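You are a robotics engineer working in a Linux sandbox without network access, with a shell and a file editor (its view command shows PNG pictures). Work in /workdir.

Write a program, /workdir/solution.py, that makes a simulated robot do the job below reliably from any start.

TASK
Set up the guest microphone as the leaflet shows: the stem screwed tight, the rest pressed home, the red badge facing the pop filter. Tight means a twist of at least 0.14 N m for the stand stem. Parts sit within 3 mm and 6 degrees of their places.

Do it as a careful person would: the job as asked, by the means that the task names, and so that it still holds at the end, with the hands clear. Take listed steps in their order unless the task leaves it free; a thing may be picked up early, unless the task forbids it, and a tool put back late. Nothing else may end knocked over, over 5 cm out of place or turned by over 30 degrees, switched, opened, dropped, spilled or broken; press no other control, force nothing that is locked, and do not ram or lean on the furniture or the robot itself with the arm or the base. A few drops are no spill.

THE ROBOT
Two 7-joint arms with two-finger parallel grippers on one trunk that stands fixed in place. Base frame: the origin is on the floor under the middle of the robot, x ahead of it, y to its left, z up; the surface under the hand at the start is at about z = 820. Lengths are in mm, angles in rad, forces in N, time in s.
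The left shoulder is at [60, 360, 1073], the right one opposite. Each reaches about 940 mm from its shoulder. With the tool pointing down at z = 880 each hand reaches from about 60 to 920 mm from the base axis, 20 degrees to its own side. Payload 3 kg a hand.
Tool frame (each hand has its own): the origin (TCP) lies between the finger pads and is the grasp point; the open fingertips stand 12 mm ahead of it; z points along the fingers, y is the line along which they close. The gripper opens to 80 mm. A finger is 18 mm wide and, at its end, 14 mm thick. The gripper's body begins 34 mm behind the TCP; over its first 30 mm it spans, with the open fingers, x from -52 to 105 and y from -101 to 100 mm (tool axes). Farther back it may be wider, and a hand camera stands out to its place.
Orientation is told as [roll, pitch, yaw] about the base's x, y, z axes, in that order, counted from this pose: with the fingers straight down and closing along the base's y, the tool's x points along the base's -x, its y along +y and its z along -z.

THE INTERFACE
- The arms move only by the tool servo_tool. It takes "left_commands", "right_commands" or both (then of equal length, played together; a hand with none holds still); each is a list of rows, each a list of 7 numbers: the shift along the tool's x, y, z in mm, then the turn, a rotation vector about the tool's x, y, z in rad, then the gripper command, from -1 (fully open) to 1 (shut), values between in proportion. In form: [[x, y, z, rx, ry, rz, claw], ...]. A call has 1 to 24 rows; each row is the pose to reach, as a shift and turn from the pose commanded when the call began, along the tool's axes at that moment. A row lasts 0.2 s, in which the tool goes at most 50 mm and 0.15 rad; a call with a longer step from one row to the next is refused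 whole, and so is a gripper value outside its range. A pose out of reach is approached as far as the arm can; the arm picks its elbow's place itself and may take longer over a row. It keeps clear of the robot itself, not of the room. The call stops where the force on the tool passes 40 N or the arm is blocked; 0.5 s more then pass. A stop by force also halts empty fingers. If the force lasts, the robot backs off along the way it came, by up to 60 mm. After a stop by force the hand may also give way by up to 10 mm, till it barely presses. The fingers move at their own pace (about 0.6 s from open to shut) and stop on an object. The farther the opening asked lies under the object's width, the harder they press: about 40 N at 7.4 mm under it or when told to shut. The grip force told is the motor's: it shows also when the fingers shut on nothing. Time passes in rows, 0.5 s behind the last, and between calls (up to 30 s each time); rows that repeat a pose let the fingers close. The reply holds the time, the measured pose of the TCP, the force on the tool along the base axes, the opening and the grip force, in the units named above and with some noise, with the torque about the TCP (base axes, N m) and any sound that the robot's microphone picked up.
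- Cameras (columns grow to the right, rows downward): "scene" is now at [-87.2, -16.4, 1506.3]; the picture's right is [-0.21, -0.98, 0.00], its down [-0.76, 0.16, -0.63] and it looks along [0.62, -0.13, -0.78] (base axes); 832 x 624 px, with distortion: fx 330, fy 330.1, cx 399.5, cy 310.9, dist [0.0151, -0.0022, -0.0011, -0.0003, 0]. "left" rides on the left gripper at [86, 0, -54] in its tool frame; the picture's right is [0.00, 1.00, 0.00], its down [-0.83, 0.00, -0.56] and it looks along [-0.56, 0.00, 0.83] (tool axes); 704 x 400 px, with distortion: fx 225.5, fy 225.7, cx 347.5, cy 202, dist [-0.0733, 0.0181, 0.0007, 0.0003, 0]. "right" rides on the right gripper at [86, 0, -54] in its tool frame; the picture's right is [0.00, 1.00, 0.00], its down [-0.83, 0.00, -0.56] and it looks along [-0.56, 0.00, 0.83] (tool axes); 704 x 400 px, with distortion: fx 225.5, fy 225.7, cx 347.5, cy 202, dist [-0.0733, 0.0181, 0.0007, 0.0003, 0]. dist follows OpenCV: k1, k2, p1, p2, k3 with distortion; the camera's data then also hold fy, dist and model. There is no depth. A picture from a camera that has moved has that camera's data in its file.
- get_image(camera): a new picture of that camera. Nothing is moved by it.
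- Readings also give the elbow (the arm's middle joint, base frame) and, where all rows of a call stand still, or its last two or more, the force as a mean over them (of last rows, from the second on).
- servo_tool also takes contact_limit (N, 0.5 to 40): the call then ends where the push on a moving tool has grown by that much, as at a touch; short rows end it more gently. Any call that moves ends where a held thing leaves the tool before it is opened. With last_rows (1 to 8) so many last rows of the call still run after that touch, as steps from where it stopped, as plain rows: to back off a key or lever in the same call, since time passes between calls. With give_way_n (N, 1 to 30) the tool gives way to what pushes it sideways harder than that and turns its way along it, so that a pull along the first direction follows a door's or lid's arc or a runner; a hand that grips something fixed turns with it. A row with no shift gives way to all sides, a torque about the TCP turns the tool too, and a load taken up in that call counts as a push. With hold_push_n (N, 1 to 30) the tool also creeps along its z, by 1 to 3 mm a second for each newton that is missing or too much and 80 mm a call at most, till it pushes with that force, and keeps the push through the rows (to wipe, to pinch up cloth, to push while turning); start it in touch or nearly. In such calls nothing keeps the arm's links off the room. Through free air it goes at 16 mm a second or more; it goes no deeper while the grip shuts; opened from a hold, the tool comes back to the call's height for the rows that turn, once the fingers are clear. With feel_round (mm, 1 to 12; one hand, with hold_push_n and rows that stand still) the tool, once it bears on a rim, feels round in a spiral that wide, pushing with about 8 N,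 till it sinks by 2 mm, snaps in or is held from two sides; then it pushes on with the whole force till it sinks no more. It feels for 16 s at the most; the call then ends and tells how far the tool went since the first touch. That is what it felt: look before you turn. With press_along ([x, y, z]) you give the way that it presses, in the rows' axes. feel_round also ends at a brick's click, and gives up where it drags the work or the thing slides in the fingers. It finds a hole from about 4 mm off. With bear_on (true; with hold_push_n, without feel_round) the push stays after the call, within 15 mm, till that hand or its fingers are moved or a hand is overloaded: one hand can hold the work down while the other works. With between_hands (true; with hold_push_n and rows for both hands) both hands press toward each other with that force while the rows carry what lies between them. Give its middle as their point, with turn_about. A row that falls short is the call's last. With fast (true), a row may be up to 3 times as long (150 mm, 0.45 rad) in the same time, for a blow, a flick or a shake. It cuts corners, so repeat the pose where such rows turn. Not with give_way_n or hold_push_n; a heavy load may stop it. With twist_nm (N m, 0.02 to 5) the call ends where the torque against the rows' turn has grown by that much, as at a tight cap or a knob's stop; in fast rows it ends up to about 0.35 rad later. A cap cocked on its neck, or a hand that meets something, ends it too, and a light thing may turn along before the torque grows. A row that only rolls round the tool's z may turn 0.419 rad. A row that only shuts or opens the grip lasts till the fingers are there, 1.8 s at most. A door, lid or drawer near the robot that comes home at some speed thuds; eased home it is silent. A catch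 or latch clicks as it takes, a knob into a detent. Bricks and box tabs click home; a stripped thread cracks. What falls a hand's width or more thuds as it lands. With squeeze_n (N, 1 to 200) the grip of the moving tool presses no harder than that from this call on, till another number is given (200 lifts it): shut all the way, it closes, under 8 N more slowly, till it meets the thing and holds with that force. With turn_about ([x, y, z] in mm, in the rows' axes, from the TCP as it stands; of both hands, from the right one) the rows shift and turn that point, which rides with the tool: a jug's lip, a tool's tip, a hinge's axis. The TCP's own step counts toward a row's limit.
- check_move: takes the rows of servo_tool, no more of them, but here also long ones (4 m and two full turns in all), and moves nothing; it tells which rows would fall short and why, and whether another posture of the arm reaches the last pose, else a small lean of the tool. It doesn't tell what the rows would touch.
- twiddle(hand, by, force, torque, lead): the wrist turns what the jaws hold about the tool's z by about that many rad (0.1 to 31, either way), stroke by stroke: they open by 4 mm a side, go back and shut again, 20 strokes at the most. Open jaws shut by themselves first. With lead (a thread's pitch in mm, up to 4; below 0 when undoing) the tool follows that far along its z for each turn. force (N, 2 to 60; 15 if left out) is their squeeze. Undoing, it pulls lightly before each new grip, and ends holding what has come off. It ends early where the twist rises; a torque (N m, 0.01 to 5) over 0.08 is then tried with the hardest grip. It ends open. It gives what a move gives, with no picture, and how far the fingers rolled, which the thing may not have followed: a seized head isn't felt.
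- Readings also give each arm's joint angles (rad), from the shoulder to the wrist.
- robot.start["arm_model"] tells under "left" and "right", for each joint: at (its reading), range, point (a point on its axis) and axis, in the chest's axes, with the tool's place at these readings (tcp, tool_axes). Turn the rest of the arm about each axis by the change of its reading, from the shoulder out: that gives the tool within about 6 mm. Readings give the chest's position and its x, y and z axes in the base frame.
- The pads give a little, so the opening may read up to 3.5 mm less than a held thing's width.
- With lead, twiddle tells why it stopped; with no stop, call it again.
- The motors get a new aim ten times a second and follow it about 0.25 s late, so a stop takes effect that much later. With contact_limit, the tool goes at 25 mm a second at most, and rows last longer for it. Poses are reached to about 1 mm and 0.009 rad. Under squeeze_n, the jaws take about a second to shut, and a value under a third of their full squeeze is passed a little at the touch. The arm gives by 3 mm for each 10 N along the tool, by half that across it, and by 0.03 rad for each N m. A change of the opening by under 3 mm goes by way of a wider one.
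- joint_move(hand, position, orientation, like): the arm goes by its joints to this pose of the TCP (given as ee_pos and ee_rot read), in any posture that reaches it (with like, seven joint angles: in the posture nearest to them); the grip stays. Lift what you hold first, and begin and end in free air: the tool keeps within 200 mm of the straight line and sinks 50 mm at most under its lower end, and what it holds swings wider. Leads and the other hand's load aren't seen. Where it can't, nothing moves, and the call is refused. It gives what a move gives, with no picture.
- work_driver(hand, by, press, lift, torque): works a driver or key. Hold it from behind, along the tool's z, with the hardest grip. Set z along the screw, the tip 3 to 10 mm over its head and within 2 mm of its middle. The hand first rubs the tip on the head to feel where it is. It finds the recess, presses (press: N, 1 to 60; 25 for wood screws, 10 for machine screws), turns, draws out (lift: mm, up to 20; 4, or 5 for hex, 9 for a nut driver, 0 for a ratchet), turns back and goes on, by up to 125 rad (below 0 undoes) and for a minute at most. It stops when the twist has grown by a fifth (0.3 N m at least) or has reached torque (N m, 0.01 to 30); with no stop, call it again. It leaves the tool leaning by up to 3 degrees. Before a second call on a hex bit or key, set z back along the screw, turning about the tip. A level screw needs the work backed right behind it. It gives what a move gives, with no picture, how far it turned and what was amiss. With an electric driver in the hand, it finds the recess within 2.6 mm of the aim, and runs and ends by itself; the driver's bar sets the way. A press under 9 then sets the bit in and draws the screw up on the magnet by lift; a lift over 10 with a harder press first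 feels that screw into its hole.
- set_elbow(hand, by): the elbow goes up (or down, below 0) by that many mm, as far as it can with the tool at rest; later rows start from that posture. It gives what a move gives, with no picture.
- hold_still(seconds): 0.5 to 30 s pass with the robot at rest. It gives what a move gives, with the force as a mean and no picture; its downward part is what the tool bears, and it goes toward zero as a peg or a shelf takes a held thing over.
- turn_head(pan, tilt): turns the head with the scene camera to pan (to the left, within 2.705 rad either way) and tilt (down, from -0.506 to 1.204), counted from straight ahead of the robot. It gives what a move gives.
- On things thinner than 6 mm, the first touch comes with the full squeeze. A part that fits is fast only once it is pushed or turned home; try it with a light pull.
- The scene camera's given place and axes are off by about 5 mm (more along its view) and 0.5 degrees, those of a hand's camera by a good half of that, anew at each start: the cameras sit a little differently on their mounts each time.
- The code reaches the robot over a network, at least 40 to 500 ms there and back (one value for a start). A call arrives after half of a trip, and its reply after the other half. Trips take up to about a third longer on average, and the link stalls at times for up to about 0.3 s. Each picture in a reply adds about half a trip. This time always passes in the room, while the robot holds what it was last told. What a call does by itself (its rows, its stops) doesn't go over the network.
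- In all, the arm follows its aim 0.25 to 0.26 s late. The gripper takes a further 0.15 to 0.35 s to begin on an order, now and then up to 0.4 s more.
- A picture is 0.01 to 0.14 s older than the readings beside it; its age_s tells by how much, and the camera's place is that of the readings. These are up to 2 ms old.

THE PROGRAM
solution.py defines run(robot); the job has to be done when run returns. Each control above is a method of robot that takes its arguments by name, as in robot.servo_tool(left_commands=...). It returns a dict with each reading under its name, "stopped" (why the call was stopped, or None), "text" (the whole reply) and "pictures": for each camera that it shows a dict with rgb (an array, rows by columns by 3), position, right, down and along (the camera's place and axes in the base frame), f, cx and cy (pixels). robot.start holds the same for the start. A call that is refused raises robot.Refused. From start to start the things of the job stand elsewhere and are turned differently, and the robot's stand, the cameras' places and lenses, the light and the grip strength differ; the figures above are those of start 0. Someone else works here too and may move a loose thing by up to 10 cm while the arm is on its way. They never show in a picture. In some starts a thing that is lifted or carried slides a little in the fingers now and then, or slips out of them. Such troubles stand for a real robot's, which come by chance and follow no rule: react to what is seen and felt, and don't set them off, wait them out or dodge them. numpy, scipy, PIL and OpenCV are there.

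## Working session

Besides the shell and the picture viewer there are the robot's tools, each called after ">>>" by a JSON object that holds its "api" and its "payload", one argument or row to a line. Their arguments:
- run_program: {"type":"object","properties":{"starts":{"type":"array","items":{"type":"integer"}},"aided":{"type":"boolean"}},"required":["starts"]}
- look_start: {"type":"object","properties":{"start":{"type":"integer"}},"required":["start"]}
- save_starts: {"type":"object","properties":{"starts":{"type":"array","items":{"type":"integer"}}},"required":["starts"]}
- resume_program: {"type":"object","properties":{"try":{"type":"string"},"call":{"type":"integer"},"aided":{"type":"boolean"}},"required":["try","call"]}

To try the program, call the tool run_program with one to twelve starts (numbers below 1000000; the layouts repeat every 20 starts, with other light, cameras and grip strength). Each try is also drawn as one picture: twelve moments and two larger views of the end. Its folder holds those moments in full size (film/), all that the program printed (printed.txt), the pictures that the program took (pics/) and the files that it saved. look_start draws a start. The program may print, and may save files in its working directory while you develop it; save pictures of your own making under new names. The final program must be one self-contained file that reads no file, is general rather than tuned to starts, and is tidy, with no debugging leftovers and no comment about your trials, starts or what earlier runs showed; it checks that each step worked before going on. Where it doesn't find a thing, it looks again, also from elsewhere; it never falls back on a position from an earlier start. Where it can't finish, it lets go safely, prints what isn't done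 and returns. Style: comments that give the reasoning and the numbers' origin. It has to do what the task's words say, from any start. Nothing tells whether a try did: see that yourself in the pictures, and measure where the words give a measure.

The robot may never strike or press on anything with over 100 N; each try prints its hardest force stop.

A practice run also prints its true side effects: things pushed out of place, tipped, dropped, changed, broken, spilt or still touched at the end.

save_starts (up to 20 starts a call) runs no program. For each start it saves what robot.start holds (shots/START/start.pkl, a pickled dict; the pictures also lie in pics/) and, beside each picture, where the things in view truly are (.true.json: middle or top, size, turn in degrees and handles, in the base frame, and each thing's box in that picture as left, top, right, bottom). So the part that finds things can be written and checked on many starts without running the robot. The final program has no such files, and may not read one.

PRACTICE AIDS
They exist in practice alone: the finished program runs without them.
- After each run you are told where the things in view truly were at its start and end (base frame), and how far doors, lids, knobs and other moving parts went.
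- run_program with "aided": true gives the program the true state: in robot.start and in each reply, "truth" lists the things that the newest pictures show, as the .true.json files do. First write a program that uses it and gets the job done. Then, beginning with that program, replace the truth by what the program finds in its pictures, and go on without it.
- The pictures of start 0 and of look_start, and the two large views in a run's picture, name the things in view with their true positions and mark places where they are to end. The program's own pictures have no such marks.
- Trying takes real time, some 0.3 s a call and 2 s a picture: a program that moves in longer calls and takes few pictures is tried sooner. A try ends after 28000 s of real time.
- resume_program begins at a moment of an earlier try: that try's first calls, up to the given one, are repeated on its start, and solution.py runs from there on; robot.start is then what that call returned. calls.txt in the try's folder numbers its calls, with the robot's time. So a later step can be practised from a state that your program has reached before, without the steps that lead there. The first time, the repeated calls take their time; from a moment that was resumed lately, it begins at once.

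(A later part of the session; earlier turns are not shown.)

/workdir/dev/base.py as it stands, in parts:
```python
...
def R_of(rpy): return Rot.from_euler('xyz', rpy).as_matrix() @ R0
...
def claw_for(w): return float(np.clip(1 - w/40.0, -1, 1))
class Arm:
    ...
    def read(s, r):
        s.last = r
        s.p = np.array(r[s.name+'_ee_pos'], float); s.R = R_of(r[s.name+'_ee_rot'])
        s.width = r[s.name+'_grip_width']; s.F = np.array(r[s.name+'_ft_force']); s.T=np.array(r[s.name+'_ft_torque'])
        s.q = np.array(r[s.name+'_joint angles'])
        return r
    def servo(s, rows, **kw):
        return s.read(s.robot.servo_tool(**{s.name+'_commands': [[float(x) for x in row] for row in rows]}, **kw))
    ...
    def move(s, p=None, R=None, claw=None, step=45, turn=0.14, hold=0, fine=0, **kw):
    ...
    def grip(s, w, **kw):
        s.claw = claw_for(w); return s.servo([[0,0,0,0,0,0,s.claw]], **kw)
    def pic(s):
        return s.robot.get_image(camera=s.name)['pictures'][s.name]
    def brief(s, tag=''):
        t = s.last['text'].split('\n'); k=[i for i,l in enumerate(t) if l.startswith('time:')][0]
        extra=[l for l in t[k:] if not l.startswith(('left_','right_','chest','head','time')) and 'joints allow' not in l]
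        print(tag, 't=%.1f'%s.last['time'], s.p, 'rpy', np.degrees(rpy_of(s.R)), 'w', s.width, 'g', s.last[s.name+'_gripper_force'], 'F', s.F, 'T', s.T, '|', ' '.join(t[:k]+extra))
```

View /workdir/view/a.png

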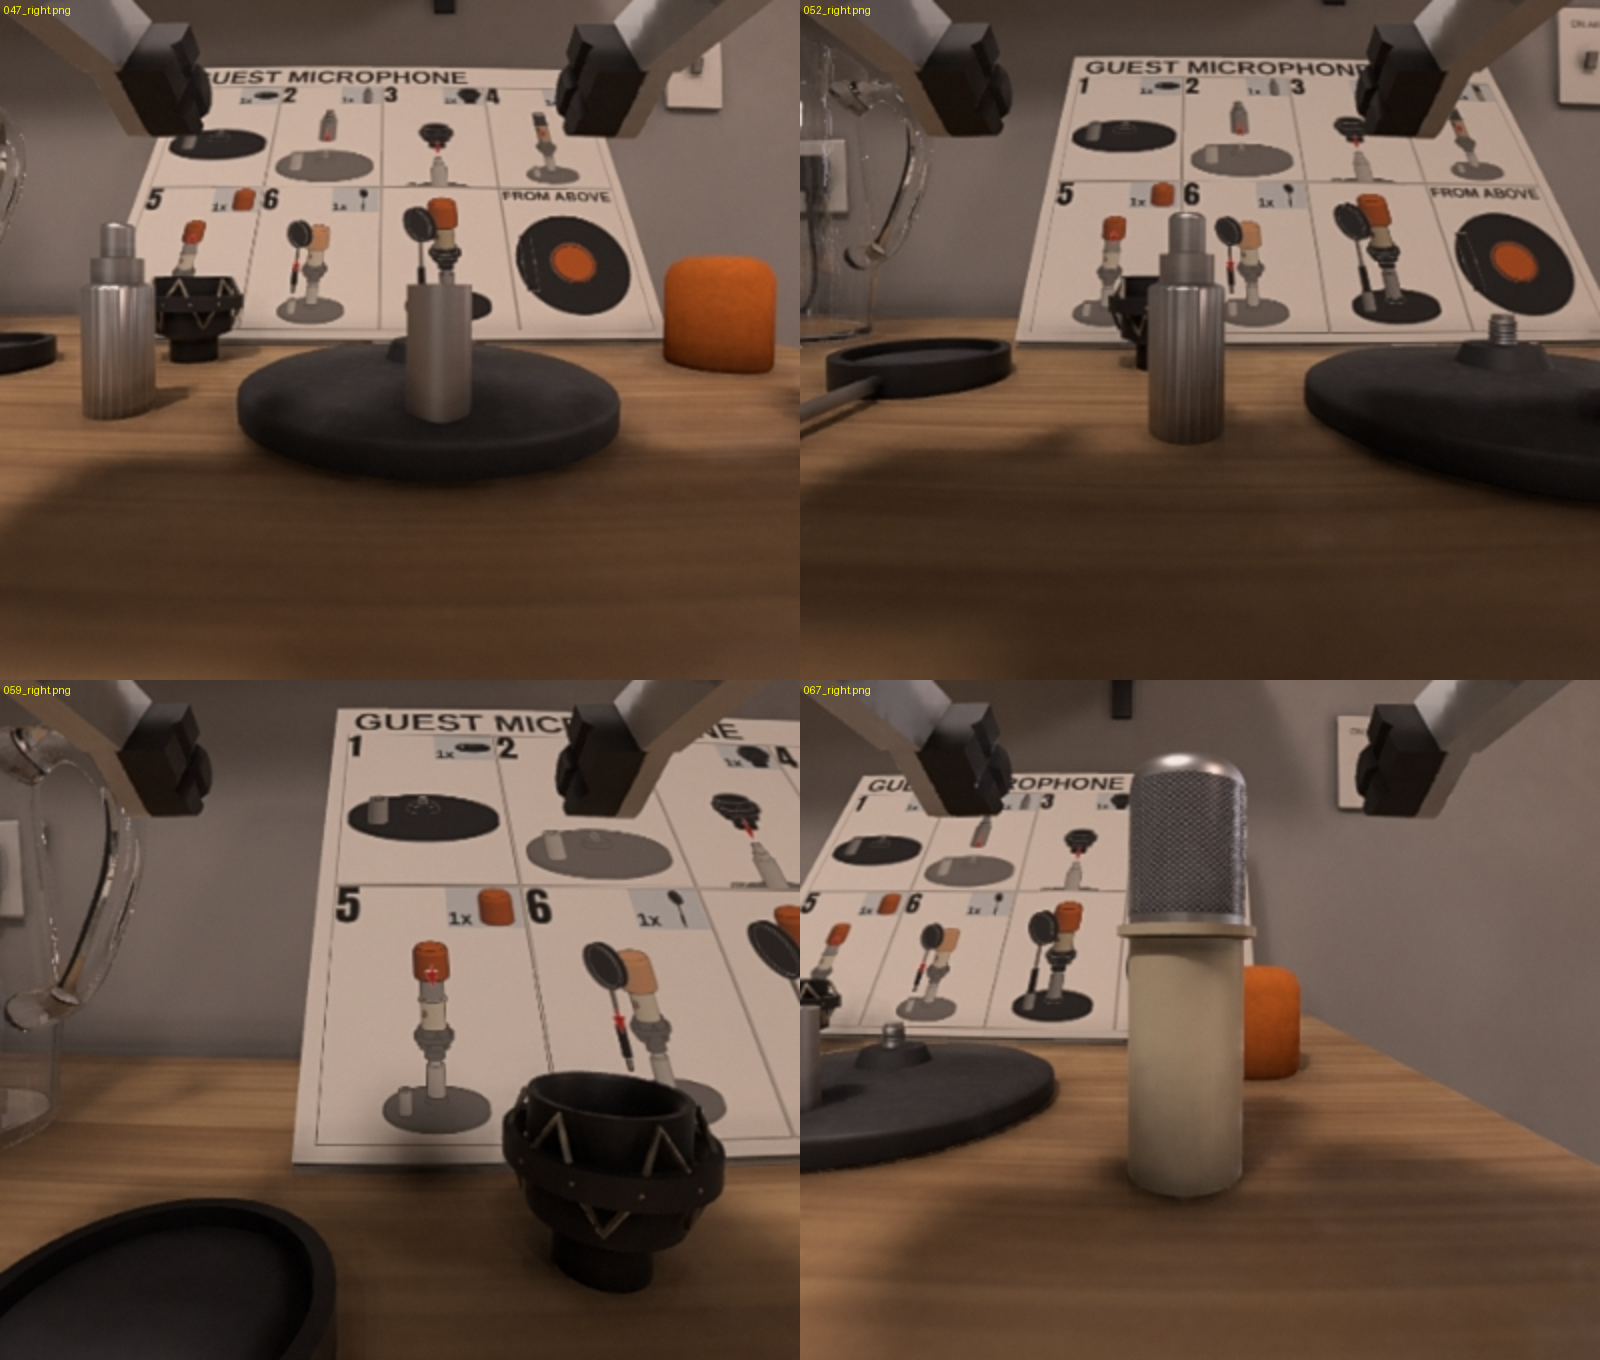

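```bash
cd /workdir; cat > dev/vis0.py <<'EOF'
import numpy as np, cv2, json, glob, pickle
from scipy.spatial.transform import Rotation as Rot
from scipy.optimize import least_squares
np.set_printoptions(precision=2, suppress=True, linewidth=200)
def load(f):
    d=json.load(open(f.replace('.png','.json'))); d['rgb']=cv2.imread(f)[:,:,::-1].copy(); return d
class View:
    def __init__(s,d):
        s.d=d; s.rgb=d['rgb']; s.p0=np.array(d['position'],float)
        A=np.array([d['right'],d['down'],d['along']],float).T; u,_,v=np.linalg.svd(A); s.A0=u@v
        s.img=cv2.GaussianBlur(s.rgb.astype(np.float32),(0,0),0.6); s.fix(np.zeros(6))
    def fix(s,c):
        s.p=s.p0+s.A0@c[:3]; s.A=s.A0@Rot.from_rotvec(c[3:6]/200).as_matrix()
    def flat(s,P):
        Q=(P-s.p)@s.A; return Q[...,:2]/np.maximum(Q[...,2:],1e-3)
    def pix(s,n):
        k1,k2,p1,p2,k3=s.d['dist']; x,y=n[...,0],n[...,1]; r2=x*x+y*y; g=1+r2*(k1+r2*(k2+r2*k3))
        return np.stack([(x*g+2*p1*x*y+p2*(r2+2*x*x))*s.d['f']+s.d['cx'],(y*g+p1*(r2+2*y*y)+2*p2*x*y)*s.d['fy']+s.d['cy']],-1)
    def project(s,P): return s.pix(s.flat(np.asarray(P,float)))
    def ray(s,px):
        K=np.array([[s.d['f'],0,s.d['cx']],[0,s.d['fy'],s.d['cy']],[0,0,1]])
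        n=cv2.undistortPoints(np.array(px,float).reshape(-1,1,2),K,np.array(s.d['dist'],float)).reshape(-1,2)
        return np.c_[n,np.ones(len(n))]@s.A.T
ANG=np.linspace(0,2*np.pi,72,endpoint=False)
def lathe(prof,x=0,y=0):
    return np.concatenate([np.c_[x+r*np.cos(ANG),y+r*np.sin(ANG),np.full(len(ANG),z)] for r,z in prof])
def outline(v,P,gap=3.0):
    n=v.flat(P); h=cv2.convexHull(n.astype(np.float32)*1000,returnPoints=False).ravel(); h2=np.roll(h,-1)
    L=np.linalg.norm(v.pix(n[h2])-v.pix(n[h]),axis=1); cum=np.r_[0,np.cumsum(L)]
    s=np.arange(0,min(cum[-1],4000),gap); k=np.searchsorted(cum,s,'right')-1; t=(s-cum[k])/L[k]
    a,b=h[k],h2[k]; T=v.pix(n[a]+(n[b]-n[a])*(t+.01)[:,None])-v.pix(n[a]+(n[b]-n[a])*t[:,None]); T/=np.linalg.norm(T,axis=1)[:,None]
    return a,b,t,np.c_[T[:,1],-T[:,0]],n[h]
def inside(hull,n,m):
    e=np.roll(hull,-1,0)-hull; e/=np.linalg.norm(e,axis=1)[:,None]
    return (((n[:,None]-hull)*np.c_[e[:,1],-e[:,0]]).sum(-1)<m).all(1)
def edges(v,px,N,reach):
    s=np.arange(-reach-1,reach+1.01,0.5); T=np.c_[-N[:,1],N[:,0]]
    prof=0
    for o in(-1,0,1):
        q=(px[:,None]+N[:,None]*s[None,:,None]+T[:,None]*o).astype(np.float32)
        prof=prof+cv2.remap(v.img,q[...,0],q[...,1],cv2.INTER_LINEAR)/3
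    g=np.linalg.norm(prof[:,2:]-prof[:,:-2],axis=2); s=s[1:-1]
    w=g*np.exp(-0.5*(s/reach)**2); i=np.clip(w.argmax(1),1,len(s)-2); r=np.arange(len(i))
    a,b,c=g[r,i-1],g[r,i],g[r,i+1]; ok=(b>=a)&(b>=c)&(b>3)
    H,W=v.img.shape[:2]; ok&=(px[:,0]>6)&(px[:,0]<W-6)&(px[:,1]>6)&(px[:,1]<H-6)
    return s[i]+0.25*(a-c)/np.minimum(a-2*b+c,-1e-6),b,ok
EOF
cat > dev/shape.py <<'EOF'
import sys; sys.path.insert(0,'/workdir/dev')
from vis0 import *
P0=dict(fx=470,fy=-65,fr=72,fh1=9.5,fr2=70,fh=12,sx=-55,sy=0,sr=10,sh=50,hr=6,tr=4.75,th=30,
 stx=455,sty=51,st_r=12.5,st_h=46,st_r2=9,st_h2=57,st_r3=6,st_h3=69.5,
 mx=555,my=67,m_r1=12,m_h1=16,m_r2=22,m_h2=50,m_r3=29,m_h3=30,m_h4=38,
 cx=410,cy=-200,c_r=18,c_h1=77,c_h2=80,c_r2=21.5,c_r3=18,c_h3=120,c_r4=15,c_h4=126,
 hx=540,hy=-240,h_r=27.5,h_h=54,h_r2=25,h_h2=60,h_r3=20,
 px=523,py=179.5,p_r=40,p_h=14)
def objs(d):
    g=type('G',(),d); Z=np.array([0,0,820.])
    O={}
    O['foot']=[lathe([(g.fr,0),(g.fr,g.fh1),(g.fr2,g.fh)],g.fx,g.fy)]
    O['sock']=[lathe([(g.sr,12),(g.sr,g.sh)],g.fx+g.sx,g.fy+g.sy)]
    O['hole']=[lathe([(g.hr,g.sh)],g.fx+g.sx,g.fy+g.sy)]
    O['stud']=[lathe([(g.tr,20),(g.tr,g.th)],g.fx,g.fy)]
    O['stem']=[lathe([(g.st_r,0),(g.st_r,g.st_h)],g.stx,g.sty),lathe([(g.st_r2,g.st_h),(g.st_r2,g.st_h2)],g.stx,g.sty),lathe([(g.st_r3,g.st_h2),(g.st_r3,g.st_h3),(g.st_r3-1.5,71)],g.stx,g.sty)]
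    O['mount']=[lathe([(g.m_r1,0),(g.m_r1,g.m_h1)],g.mx,g.my),lathe([(g.m_r2,g.m_h1),(g.m_r2,g.m_h2)],g.mx,g.my),lathe([(g.m_r3,g.m_h3),(g.m_r3,g.m_h4)],g.mx,g.my)]
    O['mic']=[lathe([(g.c_r,0),(g.c_r,g.c_h1)],g.cx,g.cy),lathe([(g.c_r2,g.c_h1),(g.c_r2,g.c_h2)],g.cx,g.cy),lathe([(g.c_r3,g.c_h2),(g.c_r3,g.c_h3),(g.c_r4,g.c_h4),(8,128)],g.cx,g.cy)]
    O['hood']=[lathe([(g.h_r,0),(g.h_r,g.h_h),(g.h_r2,g.h_h2),(g.h_r3,62)],g.hx,g.hy)]
    O['disc']=[lathe([(g.p_r,0),(g.p_r,g.p_h)],g.px,g.py)]
    return {k:[p+Z for p in v] for k,v in O.items()}
fs=[f for r in('003','005','007') for f in sorted(glob.glob(f'/workdir/runs/{r}_*/pics/*right.png'))]
fs=[f for f in fs if '003_start' not in f or '/012_' in f]
V=[View(load(f)) for f in fs]
keys=list(P0); x=np.r_[np.zeros(6),[P0[k] for k in keys]]; x0=x.copy()
def collect(x,reach):
    O=objs(dict(zip(keys,x[6:]))); S=[]
    for vi,v in enumerate(V):
        v.fix(x[:6]); H={}
        for k,ps in O.items():
            if min(((p-v.p)@v.A[:,2]).min() for p in ps)<25 or np.abs(v.flat(ps[0].mean(0))).max()>1.3: continue
            H[k]=[outline(v,p) for p in ps]
        for k in H:
            if k=='hole' and v.p[2]<930: continue
            for j,(a,b,t,N,hull) in enumerate(H[k]):
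                P=O[k][j]; Q=P[a]*(1-t[:,None])+P[b]*t[:,None]; n=v.flat(Q); px=v.pix(n)
                off,st,ok=edges(v,px,N,reach)
                for k2 in H:
                    for j2,o in enumerate(H[k2]):
                        if (k2,j2)==(k,j) or (k2=='foot' and k in('sock','hole','stud')) or (k2,k)==('sock','hole'): continue
                        ok&=~inside(o[4],n,0.008)
                ok&=~((px[:,1]>250)&((px[:,0]<275)|(px[:,0]>425)))&(px[:,1]<360)
                if ok.sum(): S.append((vi,k,j,a[ok],b[ok],t[ok],N[ok],(px+N*off[:,None])[ok],np.minimum(st[ok]/15,1)))
    return S
def res(x,S):
    O=objs(dict(zip(keys,x[6:]))); out=[]
    for v in V: v.fix(x[:6])
    for vi,k,j,a,b,t,N,q,w in S:
        P=O[k][j]; out.append(((V[vi].project(P[a]*(1-t[:,None])+P[b]*t[:,None])-q)*N).sum(1)*w)
    return np.r_[np.concatenate(out),(x-x0)*0.3]
for reach in(8,6,4,3,2.5,2):
    S=collect(x,reach); r=least_squares(res,x,args=(S,),loss='cauchy',f_scale=0.7,max_nfev=8); x=r.x
    print(reach,len(r.fun),np.median(np.abs(r.fun)),x[:6])
print({k:round(float(a),1) for k,a in zip(keys,x[6:])})
O=objs(dict(zip(keys,x[6:]))); ims=[]
for vi in (len(V)-4,len(V)-3,len(V)-2,len(V)-1,3,9):
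    v=V[vi]; v.fix(x[:6]); im=cv2.resize(v.rgb,None,fx=2,fy=2,interpolation=cv2.INTER_CUBIC)
    for s in S:
        if s[0]==vi:
            P=O[s[1]][s[2]]; q=v.project(P[s[3]]*(1-s[5][:,None])+P[s[4]]*s[5][:,None])
            for u in q: cv2.circle(im,tuple((u*2+1).astype(int)),1,(0,255,0),-1)
    ims.append(im[::-1,::-1][140:640,400:1140])
cv2.imwrite('/workdir/view/a.png',np.vstack([np.hstack(ims[i:i+2]) for i in(0,2,4)])[:,:,::-1])
EOF
time python3 dev/shape.py
```

```text
8 9370 0.36652515259838214 [-2.33 -0.79  2.94  0.75  0.14 -0.26]
6 9472 0.2991188770362839 [-2.29 -0.73  3.04  0.82  0.02 -0.23]
4 8949 0.2759968114258495 [-2.3  -0.7   3.07  0.86  0.04 -0.22]
3 8566 0.24938642776260744 [-2.29 -0.7   3.07  0.85  0.02 -0.22]
2.5 8280 0.23204325192726377 [-2.28 -0.71  3.06  0.84  0.01 -0.21]
2 7780 0.20726130275596744 [-2.3  -0.7   3.05  0.85  0.02 -0.21]
{'fx': 470.7, 'fy': -67.0, 'fr': 71.9, 'fh1': 10.2, 'fr2': 67.3, 'fh': 14.0, 'sx': -56.1, 'sy': 0.2, 'sr': 9.0, 'sh': 50.3, 'hr': 5.4, 'tr': 2.9, 'th': 28.8, 'stx': 455.7, 'sty': 49.7, 'st_r': 12.4, 'st_h': 46.8, 'st_r2': 9.0, 'st_h2': 57.9, 'st_r3': 6.1, 'st_h3': 68.7, 'mx': 555.7, 'my': 64.7, 'm_r1': 13.8, 'm_h1': 17.2, 'm_r2': 21.9, 'm_h2': 49.9, 'm_r3': 28.7, 'm_h3': 30.9, 'm_h4': 39.1, 'cx': 410.5, 'cy': -202.0, 'c_r': 17.9, 'c_h1': 75.3, 'c_h2': 78.3, 'c_r2': 21.4, 'c_r3': 18.2, 'c_h3': 122.3, 'c_r4': 14.5, 'c_h4': 127.5, 'hx': 541.1, 'hy': -241.4, 'h_r': 27.2, 'h_h': 50.4, 'h_r2': 23.8, 'h_h2': 58.2, 'h_r3': 15.9, 'px': 523.9, 'py': 178.0, 'p_r': 39.9, 'p_h': 14.0}
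real	0m25.918s
user	0m30.733s
sys	0m0.248s
```

View /workdir/view/a.png

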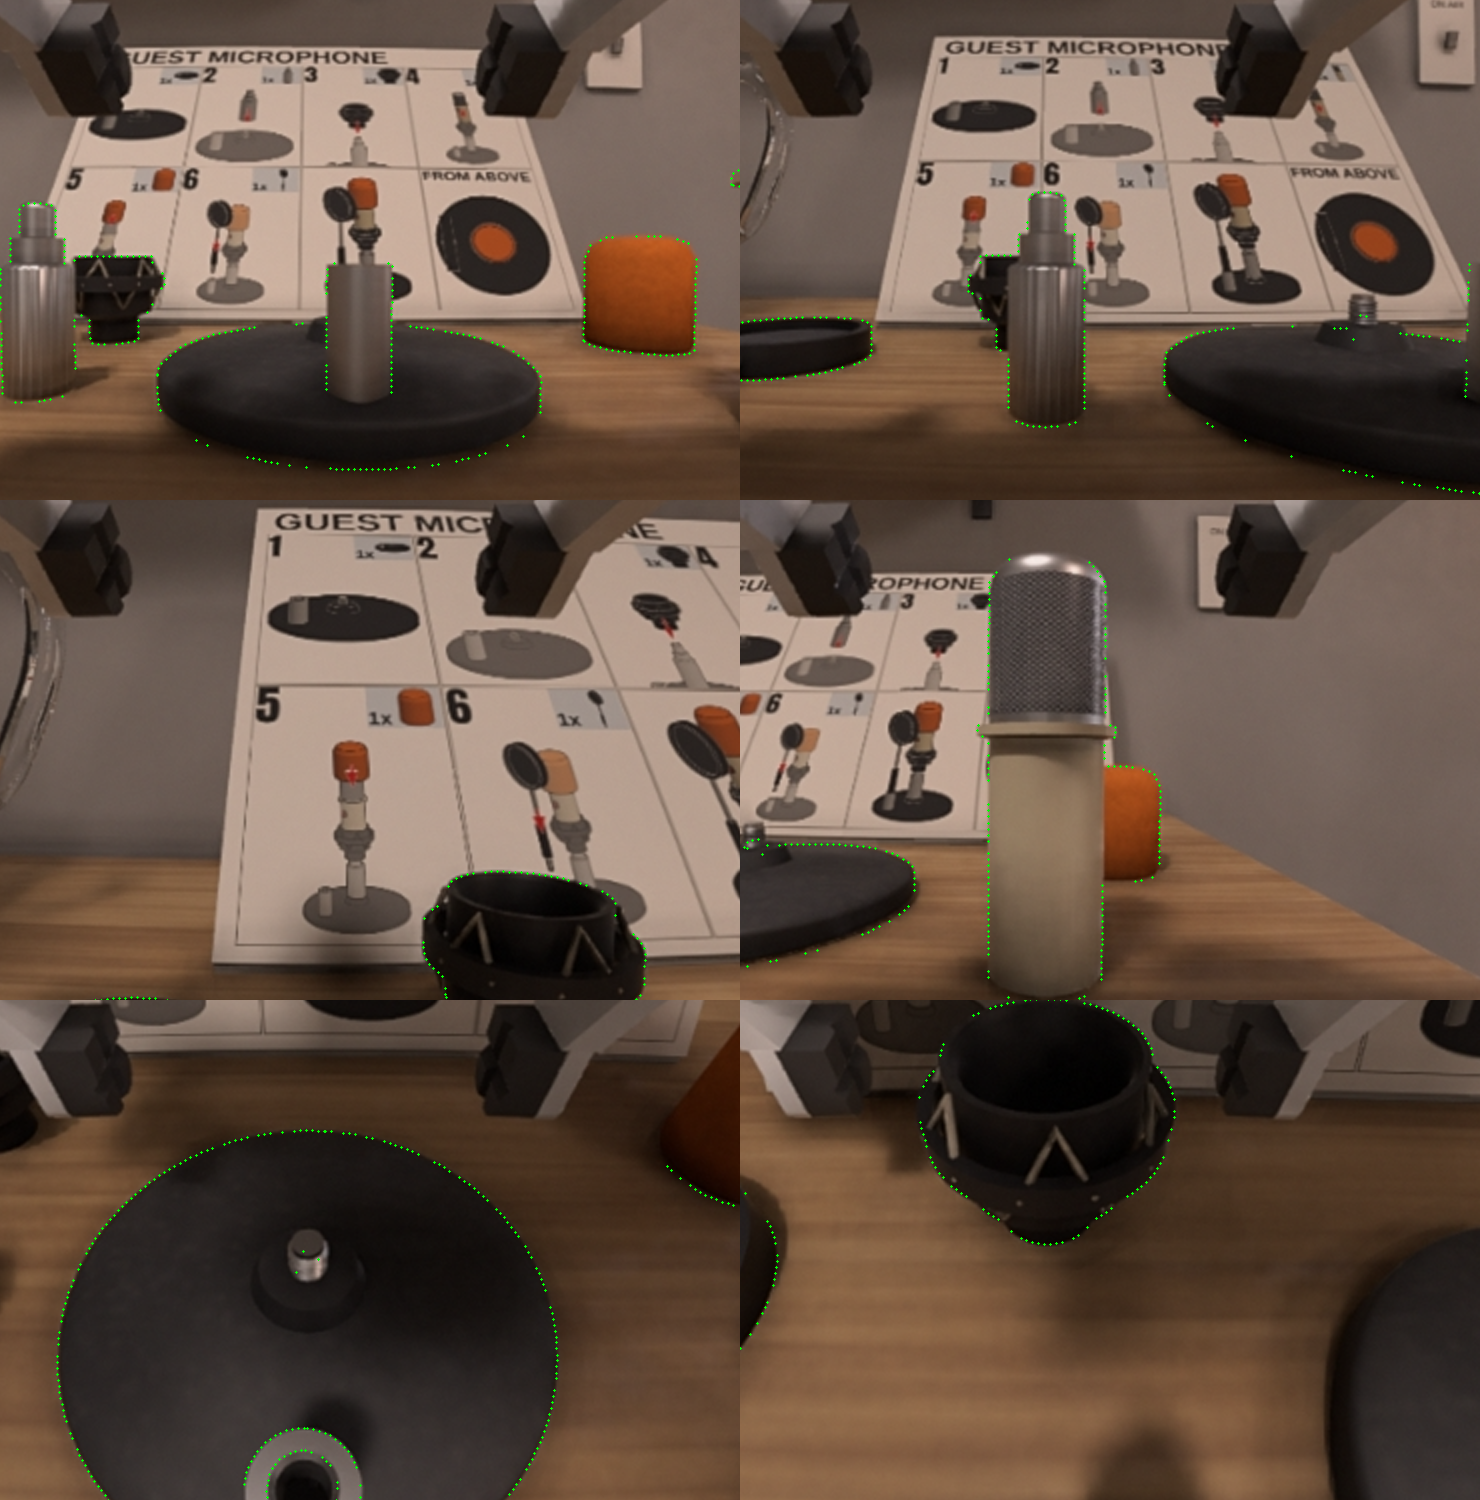

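```bash
cd /workdir; python3 -c "
import sys; sys.path.insert(0,'dev')
from vis0 import *
a=0.5973
M=np.array([[0,1,0],[-np.cos(a),0,-np.sin(a)],[-np.sin(a),0,np.cos(a)]]).T
for run in ('007','006'):
  log=pickle.load(open(f'runs/{run}_start3/log.pkl','rb'))
  for tag,h,p,R,c in log:
    v=View(c)
    if run=='006' and h=='right': continue
    print(tag,h,p,v.p0-(p+R@[85.8,0,-54.5]),1000*Rot.from_matrix(v.A0@(R@M).T).as_rotvec(), c['age_s'])
v=View(log[0][4])
# stud and boss heights from the level view
log=pickle.load(open('runs/007_start3/log.pkl','rb'))
v=View(log[8][4]); v.fix(np.array([-2.3,-.7,3.05,.85,.02,-.21]))
def at(u,w,C):
    px=[703-(160+u/2),399-(60+w/2)]; r=v.ray([px])[0]; d=np.r_[C-v.p[:2],0]; d/=np.linalg.norm(d); t=np.dot(np.r_[C,0]-v.p,d)/np.dot(r,d); return v.p+t*r-np.r_[C,820]
C=np.array([470.7,-67])
for n,(u,w) in dict(top_l=(688,317),top_r=(716,317),base=(688,345),boss_tl=(664,345),boss_tr=(740,345),boss_bl=(655,364),boss_br=(748,364)).items(): print(n,at(u,w,C))
# leaflet corners
v2=View(log[7][4]); v2.fix(np.array([-2.3,-.7,3.05,.85,.02,-.21]))
def ray(v,u,w): return v.ray([[703-(160+u/2),399-(60+w/2)]])[0]
r=ray(v,217,345); print('leaflet bottom left',v.p+r*(820-v.p[2])/r[2])
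v3=View(log[9][4]); v3.fix(np.array([-2.3,-.7,3.05,.85,.02,-.21]))
r=ray(v3,293,485); print('leaflet bottom left',v3.p+r*(820-v3.p[2])/r[2])
r=ray(v3,338,28); print('leaflet top left',v3.p+r*(1085-v3.p[2])/r[2])
"
```

```text
foot right [470.5 -64.6 989.7] [ 0.  -1.2  0.1] [-1.2  -0.52  1.27] 0.017
foot right [469.3 -64.7 989.5] [ 0.47 -1.07 -0.2 ] [-0.2  -0.23  1.09] 0.03
foot right [470.  -65.2 990.1] [ 0.61 -2.01 -0.06] [-1.45  0.16  1.95] 0.042
foot right [470.6 -65.1 989.6] [ 0.81 -2.16  0.23] [ 0.32 -1.28  1.98] 0.019
foot right [469.8 -64.9 990. ] [ 0.92 -1.61 -0.1 ] [-0.58 -1.35  1.02] 0.021
foot right [470.4 -64.7 989.7] [ 0.03 -1.76 -0.43] [-0.65 -0.78  1.37] 0.048
foot right [470.  -65.2 900.3] [ 0.16 -1.4  -0.34] [-0.55  0.16  0.6 ] 0.035
foot right [379.9 -49.9 914.9] [ 0.68 -1.62 -0.31] [-0.61  0.31  1.25] 0.036
stem right [400.1  51.6 913.8] [ 0.48 -1.62 -0.41] [-0.66 -0.29  1.65] 0.036
mount right [520.9 129.6 950.8] [ 0.26 -1.47 -0.2 ] [-0.77 -0.7   2.23] 0.044
mic right [ 359.1 -200.9  931.2] [ 0.66 -0.34 -0.07] [-0.85  0.22  0.34] 0.024
filter left [ 461.2  176.6 1000.2] [-0.6 -0.5  0.1] [-0.7  -0.74  0.88] 0.043
filter left [459.2 176.1 999.7] [-0.08 -1.07 -0.14] [-1.15 -1.46  0.53] 0.03
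filter left [ 458.9  176.6 1000.2] [ 0.06 -0.18 -0.1 ] [-1.33 -0.08  1.73] 0.041
filter left [479.9 176.1 930.7] [-0.5  -0.89  0.39] [-1.61 -1.19  1.46] 0.017
top_l [ 2.75  3.86 35.48]
top_r [-2.43 -3.41 35.97]
base [ 2.64  3.7  24.99]
boss_tl [ 7.3  10.23 24.29]
boss_tr [-6.78 -9.5  26.39]
boss_bl [ 9.01 12.64 16.64]
boss_br [ -8.24 -11.55  19.85]
leaflet bottom left [619.2  169.18 820.  ]
leaflet bottom left [613.99 167.04 820.  ]
leaflet top left [ 753.51  165.76 1085.  ]
```

```bash
cd /workdir; cat > dev/e4.py <<'EOF'
def tr(A,name):
    for t in A.last.get('truth',[]):
        if t['name']==name: print('   truth',t)
def run(robot):
    L, A = Arm(robot,'left'), Arm(robot,'right')
    L.move([400,380,1150])
    A.move([455,51,1000]); A.brief('moved')
    for i in range(3): A.read(robot.hold_still(seconds=0.5)); A.brief('still')
    A.move([455,51,920],R_of([0,0,0]),claw=claw_for(50),fine=2); A.brief('above')
    for i in range(2): A.read(robot.hold_still(seconds=0.5)); A.brief('still')
    A.move([455,51,861],R_of([0,0,0]),fine=2); A.brief('at')
    A.grip(0); A.brief('gripped'); A.pic()
    A.move([455,51,920]); A.brief('lifted')
    A.move([470,-65,920],R_of([0,0,0]),fine=2); A.pic()
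    A.move([470,-65,902],R_of([0,0,0]),fine=2); A.pic(); A.brief('over')
    A.move([470,-65,882],step=2,contact_limit=4); A.brief('touch'); A.pic(); A.read(robot.hold_still(seconds=0.5)); A.brief('still'); tr(A,'stand stem')
    for i in range(3):
        A.read(robot.twiddle(hand='right',by=6.28,force=20,torque=0.2,lead=1.5)); A.brief('twiddle'); A.pic(); A.read(robot.hold_still(seconds=0.5)); tr(A,'stand stem'); tr(A,'microphone foot')
EOF
cat dev/base.py dev/e4.py > solution.py
```

```text
(no output)
```

>>> {"api": "run_program", "payload": {
  "starts": [3],
  "aided": true
}}

```text
start 3: the program ran to its end; ended at 132 s after 36 calls; force stops 0; side effects: none; picture: runs/008_start3/film.png
truly, at the start (base frame, mm): guest microphone middle [410.0, -200.0, 884.0], turned 90.0 degrees; stand stem middle [455.0, 51.0, 855.0], turned -125.0 degrees; shock mount middle [555.0, 67.0, 845.0], turned -85.0 degrees; foam hood middle [540.0, -240.0, 851.0], turned 121.0 degrees; pop filter middle [459.0, 175.0, 827.0], turned -86.0 degrees; tumbler middle [700.0, 100.0, 1368.0], turned -90.0 degrees; leaflet middle [702.0, -42.0, 953.0], turned -90.0 degrees; succulent middle [710.0, -130.0, 1374.0], turned -90.0 degrees; microphone foot middle [470.0, -65.0, 845.0], turned -90.0 degrees; water jug middle [630.0, 330.0, 925.0], turned -90.0 degrees; teaspoon middle [420.0, 320.0, 827.0], turned -5.0 degrees; mug middle [430.0, 420.0, 867.0], turned 180.0 degrees
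truly, at the end (base frame, mm): guest microphone middle [410.0, -200.0, 884.0], turned 90.0 degrees; stand stem middle [470.0, -65.0, 883.0], turned -127.0 degrees; shock mount middle [555.0, 67.0, 845.0], turned -85.0 degrees; foam hood middle [540.0, -240.0, 851.0], turned 121.0 degrees; pop filter middle [459.0, 175.0, 827.0], turned -86.0 degrees; microphone foot middle [470.0, -65.0, 845.0], turned -90.0 degrees; cards drawer middle [463.0, -36.0, 691.0], slid to 0.0 (shut 0.0, open 300.0); leaflet middle [702.0, -42.0, 953.0], turned -90.0 degrees; mug middle [430.0, 420.0, 867.0], turned 180.0 degrees; teaspoon middle [420.0, 320.0, 827.0], turned -5.0 degrees; water jug middle [630.0, 330.0, 925.0], turned -90.0 degrees; cleaning drawer middle [463.0, -36.0, 536.0], slid to 0.0 (shut 0.0, open 300.0); mug middle [730.0, 370.0, 1369.0], turned 140.0 degrees; kettle lid middle [661.0, 664.0, 1035.0], turned to -0.0 degrees (shut 0.0, open 82.0); mug middle [685.0, 555.0, 1369.0], turned -110.0 degrees; tumbler middle [700.0, 200.0, 1368.0], turned -90.0 degrees
truly, parts that move: kettle lid turns from 0 (shut) to 82 (open) degrees: -0 at the start, -0 to -0 on the way, -0 at the end; kettle switch turns from 0 (shut) to 14 (open) degrees: 0 at the start, 0 to 0 on the way, 0 at the end; cards drawer slides from 0 (shut) to 300 (open) mm: 0 at the start, 0 to 0 on the way, 0 at the end; cleaning drawer slides from 0 (shut) to 300 (open) mm: 0 at the start, 0 to 0 on the way, 0 at the end
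.1 861.3] rpy [0. 0. 0.] w 50.0 g 0.0 F [-0.3  0.  -0.6] T [0.01 0.01 0.02] | 
gripped t=21.9 [454.9  52.  861.2] rpy [0. 0. 0.] w 24.5 g 41.8 F [0.1 0.3 0.1] T [ 0.02 -0.01  0.01] | 
lifted t=23.8 [455.   51.1 919.1] rpy [0. 0. 0.] w 24.5 g 41.8 F [ 0.9 -0.1 -1.2] T [-0.02  0.03  0.  ] | 
over t=31.1 [470.2 -64.4 901.6] rpy [0. 0. 0.] w 24.5 g 42.4 F [0.3 1.3 0.2] T [ 0.   -0.01  0.01] | 
STOP right stopped in row 5 (right hand): the force on the tool changed by as much as was asked; the commanded pose now lies on the row's line, as far along as the tool got [469.7 -65.2 893.4] [ 0.   0.1 -0.2]
touch t=33.6 [469.7 -65.2 893.4] rpy [-0.11  0.    0.  ] w 24.5 g 42.2 F [ 0.   0.1 -0.2] T [-0.05  0.01  0.  ] | stopped in row 5 (right hand): the force on the tool changed by as much as was asked; the commanded pose now lies on the row's line, as far along as the tool got
still t=35.5 [469.7 -65.2 893.4] rpy [-0.11  0.    0.  ] w 24.5 g 42.1 F [-0.2  0.5  0. ] T [-0.08 -0.01  0.01] | 
   truth {'name': 'stand stem', 'centre': [470.0, -65.0, 888.0], 'size': [25.0, 25.0, 71.0], 'yaw': -126.0, 'tilt': 0, 'foot_top_z': [852.0, 923.0]}
twiddle t=64.6 [469.8 -65.  891.7] rpy [-0.11 -0.29  0.11] w 38.7 g 0.0 F [-0.5  0.   0.6] T [ 0.    0.02 -0.01] | fingers rolled: 6.283 strokes: 3
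   truth {'name': 'stand stem', 'centre': [470.0, -65.0, 886.0], 'size': [25.0, 25.0, 71.0], 'yaw': -126.0, 'tilt': 0, 'foot_top_z': [851.0, 922.0]}
   truth {'name': 'microphone foot', 'centre': [470.0, -65.0, 845.0], 'size': [144.0, 144.0, 50.0], 'yaw': -90.0, 'tilt': 0, 'foot_top_z': [820.0, 870.0]}
twiddle t=96.1 [470.1 -65.1 890.1] rpy [-0.57 -0.17  0.11] w 38.5 g 0.1 F [-0.4  0.6 -0.7] T [ 0.   -0.01  0.02] | fingers rolled: 6.283 strokes: 3
   truth {'name': 'stand stem', 'centre': [470.0, -65.0, 885.0], 'size': [25.0, 25.0, 71.0], 'yaw': -126.0, 'tilt': 0, 'foot_top_z': [849.0, 920.0]}
   truth {'name': 'microphone foot', 'centre': [470.0, -65.0, 845.0], 'size': [144.0, 144.0, 50.0], 'yaw': -90.0, 'tilt': 0, 'foot_top_z': [820.0, 870.0]}
twiddle t=129.6 [469.2 -65.3 888.1] rpy [-0.74 -0.4   0.57] w 38.5 g 0.0 F [-0.8 -0.4 -0.5] T [-0.02  0.03 -0.01] | fingers rolled: 6.283 strokes: 3
   truth {'name': 'stand stem', 'centre': [470.0, -65.0, 883.0], 'size': [25.0, 25.0, 71.0], 'yaw': -127.0, 'tilt': 0, 'foot_top_z': [848.0, 919.0]}
   truth {'name': 'microphone foot', 'centre': [470.0, -65.0, 845.0], 'size': [144.0, 144.0, 50.0], 'yaw': -90.0, 'tilt': 0, 'foot_top_z': [820.0, 870.0]}
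```

```bash
cd /workdir; head -9 runs/008_start3/printed.txt; cat > dev/e5.py <<'EOF'
def tr(A,name):
    for t in A.last.get('truth',[]):
        if t['name']==name: print('   truth',t)
def run(robot):
    L, A = Arm(robot,'left'), Arm(robot,'right')
    A.move([470,-65,A.p[2]],R_of([0,0,0]),fine=1)
    for i in range(2):
        A.read(robot.twiddle(hand='right',by=20,force=20,torque=0.2,lead=1.5)); A.brief('twiddle'); A.pic(); A.read(robot.hold_still(seconds=0.5)); tr(A,'stand stem'); tr(A,'microphone foot')
        print({k:v for k,v in A.last.items() if not k.startswith(('left','right','text','truth','chest'))})
        break
    A.move([470,-65,A.p[2]],R_of([0,0,0]),fine=1)
    A.grip(0); A.brief('grip')
    for i in range(8):
        A.servo([[0,0,0,0,0,0.01,1]]*3); A.brief('twist')
        if abs(A.T[2])>0.2: break
    A.grip(50); A.pic();  A.read(robot.hold_still(seconds=0.5)); tr(A,'stand stem'); tr(A,'microphone foot')
EOF
cat dev/base.py dev/e5.py > solution.py
```

```text
moved t=5.4 [ 454.7   48.4 1000.2] rpy [0. 0. 0.] w 79.9 g 0.0 F [0.4 0.3 0.5] T [-0.01  0.    0.01] | 
still t=6.7 [ 454.6   48.4 1000.1] rpy [0. 0. 0.] w 79.9 g 0.0 F [-0.1 -0.4 -0.3] T [-0.01 -0.02  0.02] | 
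still t=8.1 [ 454.6   48.4 1000.1] rpy [0. 0. 0.] w 79.9 g 0.0 F [ 0.8 -1.   0.2] T [-0.01  0.02 -0.02] | 
still t=9.4 [ 454.6   48.4 1000.1] rpy [0. 0. 0.] w 79.9 g 0.0 F [-1.   0.4  0.2] T [ 0.04 -0.01  0.01] | 
above t=14.3 [454.7  52.9 918.4] rpy [0. 0. 0.] w 50.0 g 0.2 F [-0.3  0.1  0. ] T [0.01 0.02 0.02] | 
still t=15.6 [454.9  52.6 918.9] rpy [0. 0. 0.] w 50.0 g 0.0 F [-0.6 -0.6  1.4] T [-0.01  0.02 -0.04] | 
still t=16.9 [454.9  52.6 918.9] rpy [0. 0. 0.] w 50.0 g 0.1 F [-0.1  0.3  0.2] T [-0.01  0.    0.02] | 
at t=20.4 [454.9  52.1 861.3] rpy [0. 0. 0.] w 50.0 g 0.0 F [-0.3  0.  -0.6] T [0.01 0.01 0.02] | 
gripped t=21.9 [454.9  52.  861.2] rpy [0. 0. 0.] w 24.5 g 41.8 F [0.1 0.3 0.1] T [ 0.02 -0.01  0.01] | 
```

>>> {"api": "resume_program", "payload": {
  "try": "008_start3",
  "call": 36,
  "aided": true
}}

```text
start 3: the program ran to its end; ended at 187 s after 14 calls; force stops 0; side effects: none; picture: runs/009_start3/film.png
truly, at the start (base frame, mm): guest microphone middle [410.0, -200.0, 884.0], turned 90.0 degrees; stand stem middle [455.0, 51.0, 855.0], turned -125.0 degrees; shock mount middle [555.0, 67.0, 845.0], turned -85.0 degrees; foam hood middle [540.0, -240.0, 851.0], turned 121.0 degrees; pop filter middle [459.0, 175.0, 827.0], turned -86.0 degrees; tumbler middle [700.0, 100.0, 1368.0], turned -90.0 degrees; leaflet middle [702.0, -42.0, 953.0], turned -90.0 degrees; succulent middle [710.0, -130.0, 1374.0], turned -90.0 degrees; microphone foot middle [470.0, -65.0, 845.0], turned -90.0 degrees; water jug middle [630.0, 330.0, 925.0], turned -90.0 degrees; teaspoon middle [420.0, 320.0, 827.0], turned -5.0 degrees; mug middle [430.0, 420.0, 867.0], turned 180.0 degrees
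truly, at the end (base frame, mm): guest microphone middle [410.0, -200.0, 884.0], turned 90.0 degrees; stand stem middle [470.0, -65.0, 882.0], turned -117.0 degrees; shock mount middle [555.0, 67.0, 845.0], turned -85.0 degrees; foam hood middle [540.0, -240.0, 851.0], turned 121.0 degrees; pop filter middle [459.0, 175.0, 827.0], turned -86.0 degrees; microphone foot middle [470.0, -65.0, 845.0], turned -90.0 degrees; cards drawer middle [463.0, -36.0, 691.0], slid to 0.0 (shut 0.0, open 300.0); leaflet middle [702.0, -42.0, 953.0], turned -90.0 degrees; mug middle [430.0, 420.0, 867.0], turned 180.0 degrees; teaspoon middle [420.0, 320.0, 827.0], turned -5.0 degrees; water jug middle [630.0, 330.0, 925.0], turned -90.0 degrees; cleaning drawer middle [463.0, -36.0, 536.0], slid to 0.0 (shut 0.0, open 300.0); mug middle [730.0, 370.0, 1369.0], turned 140.0 degrees; kettle lid middle [661.0, 664.0, 1035.0], turned to -0.0 degrees (shut 0.0, open 82.0); mug middle [685.0, 555.0, 1369.0], turned -110.0 degrees; tumbler middle [700.0, 200.0, 1368.0], turned -90.0 degrees
truly, parts that move: kettle lid turns from 0 (shut) to 82 (open) degrees: -0 at the start, -0 to -0 on the way, -0 at the end; kettle switch turns from 0 (shut) to 14 (open) degrees: 0 at the start, 0 to 0 on the way, 0 at the end; cards drawer slides from 0 (shut) to 300 (open) mm: 0 at the start, 0 to 0 on the way, 0 at the end; cleaning drawer slides from 0 (shut) to 300 (open) mm: 0 at the start, 0 to 0 on the way, 0 at the end
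twiddle t=171.6 [469.3 -65.2 887.2] rpy [ 0.    0.   61.31] w 38.7 g 0.1 F [-0.1 -0.9 -0.3] T [-0.01 -0.05  0.01] | fingers rolled: 6.039 strokes: 4 stopped: the twist at the wrist rose to the torque asked for
   truth {'name': 'stand stem', 'centre': [469.0, -65.0, 882.0], 'size': [25.0, 25.0, 71.0], 'yaw': -116.0, 'tilt': 0, 'foot_top_z': [846.0, 917.0]}
   truth {'name': 'microphone foot', 'centre': [469.0, -65.0, 845.0], 'size': [144.0, 144.0, 50.0], 'yaw': -90.0, 'tilt': 0, 'foot_top_z': [820.0, 870.0]}
{'stopped': None, 'time': 173.7, 'head pan, tilt': [-0.017, 0.88], 'pictures': {}}
grip t=178.8 [470.6 -65.2 887. ] rpy [ 0.   -0.11  0.11] w 24.7 g 42.2 F [ 0.1 -2.7 -0.2] T [-0.04 -0.02 -0.02] | 
twist t=180.3 [470.6 -65.2 887. ] rpy [ 0.   -0.11  0.  ] w 24.7 g 41.7 F [ 0.8 -1.  -0.5] T [0.02 0.01 0.2 ] | 
twist t=181.8 [470.6 -65.2 887. ] rpy [ 0.   -0.11 -0.69] w 24.7 g 41.6 F [-0.8 -0.5  0.9] T [0.   0.03 0.15] | 
twist t=183.3 [470.6 -65.2 887. ] rpy [ 0.   -0.11 -1.09] w 24.7 g 42.3 F [-0.9 -2.8 -0.2] T [ 0.04 -0.04  0.22] | 
   truth {'name': 'stand stem', 'centre': [470.0, -65.0, 882.0], 'size': [25.0, 25.0, 71.0], 'yaw': -117.0, 'tilt': 0, 'foot_top_z': [846.0, 917.0]}
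   truth {'name': 'microphone foot', 'centre': [470.0, -65.0, 845.0], 'size': [144.0, 144.0, 50.0], 'yaw': -90.0, 'tilt': 0, 'foot_top_z': [820.0, 870.0]}
```

```bash
cd /workdir; ls dev runs; tail -3 runs/009_start3/calls.txt; cat > dev/e6.py <<'EOF'
def tr(A,name):
    A.pic(); A.read(A.robot.hold_still(seconds=0.5)); A.brief('   still')
    for t in A.last.get('truth',[]):
        if t['name']==name: print('   truth',t['centre'],t['yaw'],t['tilt'],t['foot_top_z'])
def run(robot):
    L, A = Arm(robot,'left'), Arm(robot,'right')
    D=R_of([0,0,0])
    A.move([470,-65,980],D,claw=-1)
    A.move([555,67,950],D,fine=1)
    A.move([555,67,856],D,fine=2); A.brief('at')
    A.grip(0); A.brief('gripped'); A.pic()
    A.move([555,67,975]); A.brief('lifted'); A.pic()
    A.move([470,-65,975],D,fine=2); A.pic()
    A.move([470,-65,958],D,fine=2); A.pic(); A.brief('over')
    A.move([470,-65,935],step=2,contact_limit=4); A.brief('touch'); tr(A,'shock mount')
    for f in (5,10,15,20,25):
        A.servo([[0,0,0,0,0,0,1]]*5,hold_push_n=f); A.brief('push %d'%f); tr(A,'shock mount')
    A.servo([[0,0,-1,0,0,0,1],[0,0,-2,0,0,0,1],[0,0,-3,0,0,0,1]],contact_limit=3); A.brief('pull');  tr(A,'shock mount')
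    A.grip(80); A.move([470,-65,1010],D); tr(A,'shock mount')
EOF
cat dev/base.py dev/e6.py > solution.py
```

```text
dev:
base.py
e1.py
e2.py
e3.py
e4.py
e5.py
shape.py
sheet.py
vis0.py

runs:
002_start3
003_start3
004_start3
005_start3
006_start3
007_start3
008_start3
009_start3
48 184.8 s servo_tool
49 185.1 s get_image
50 186.6 s hold_still
```

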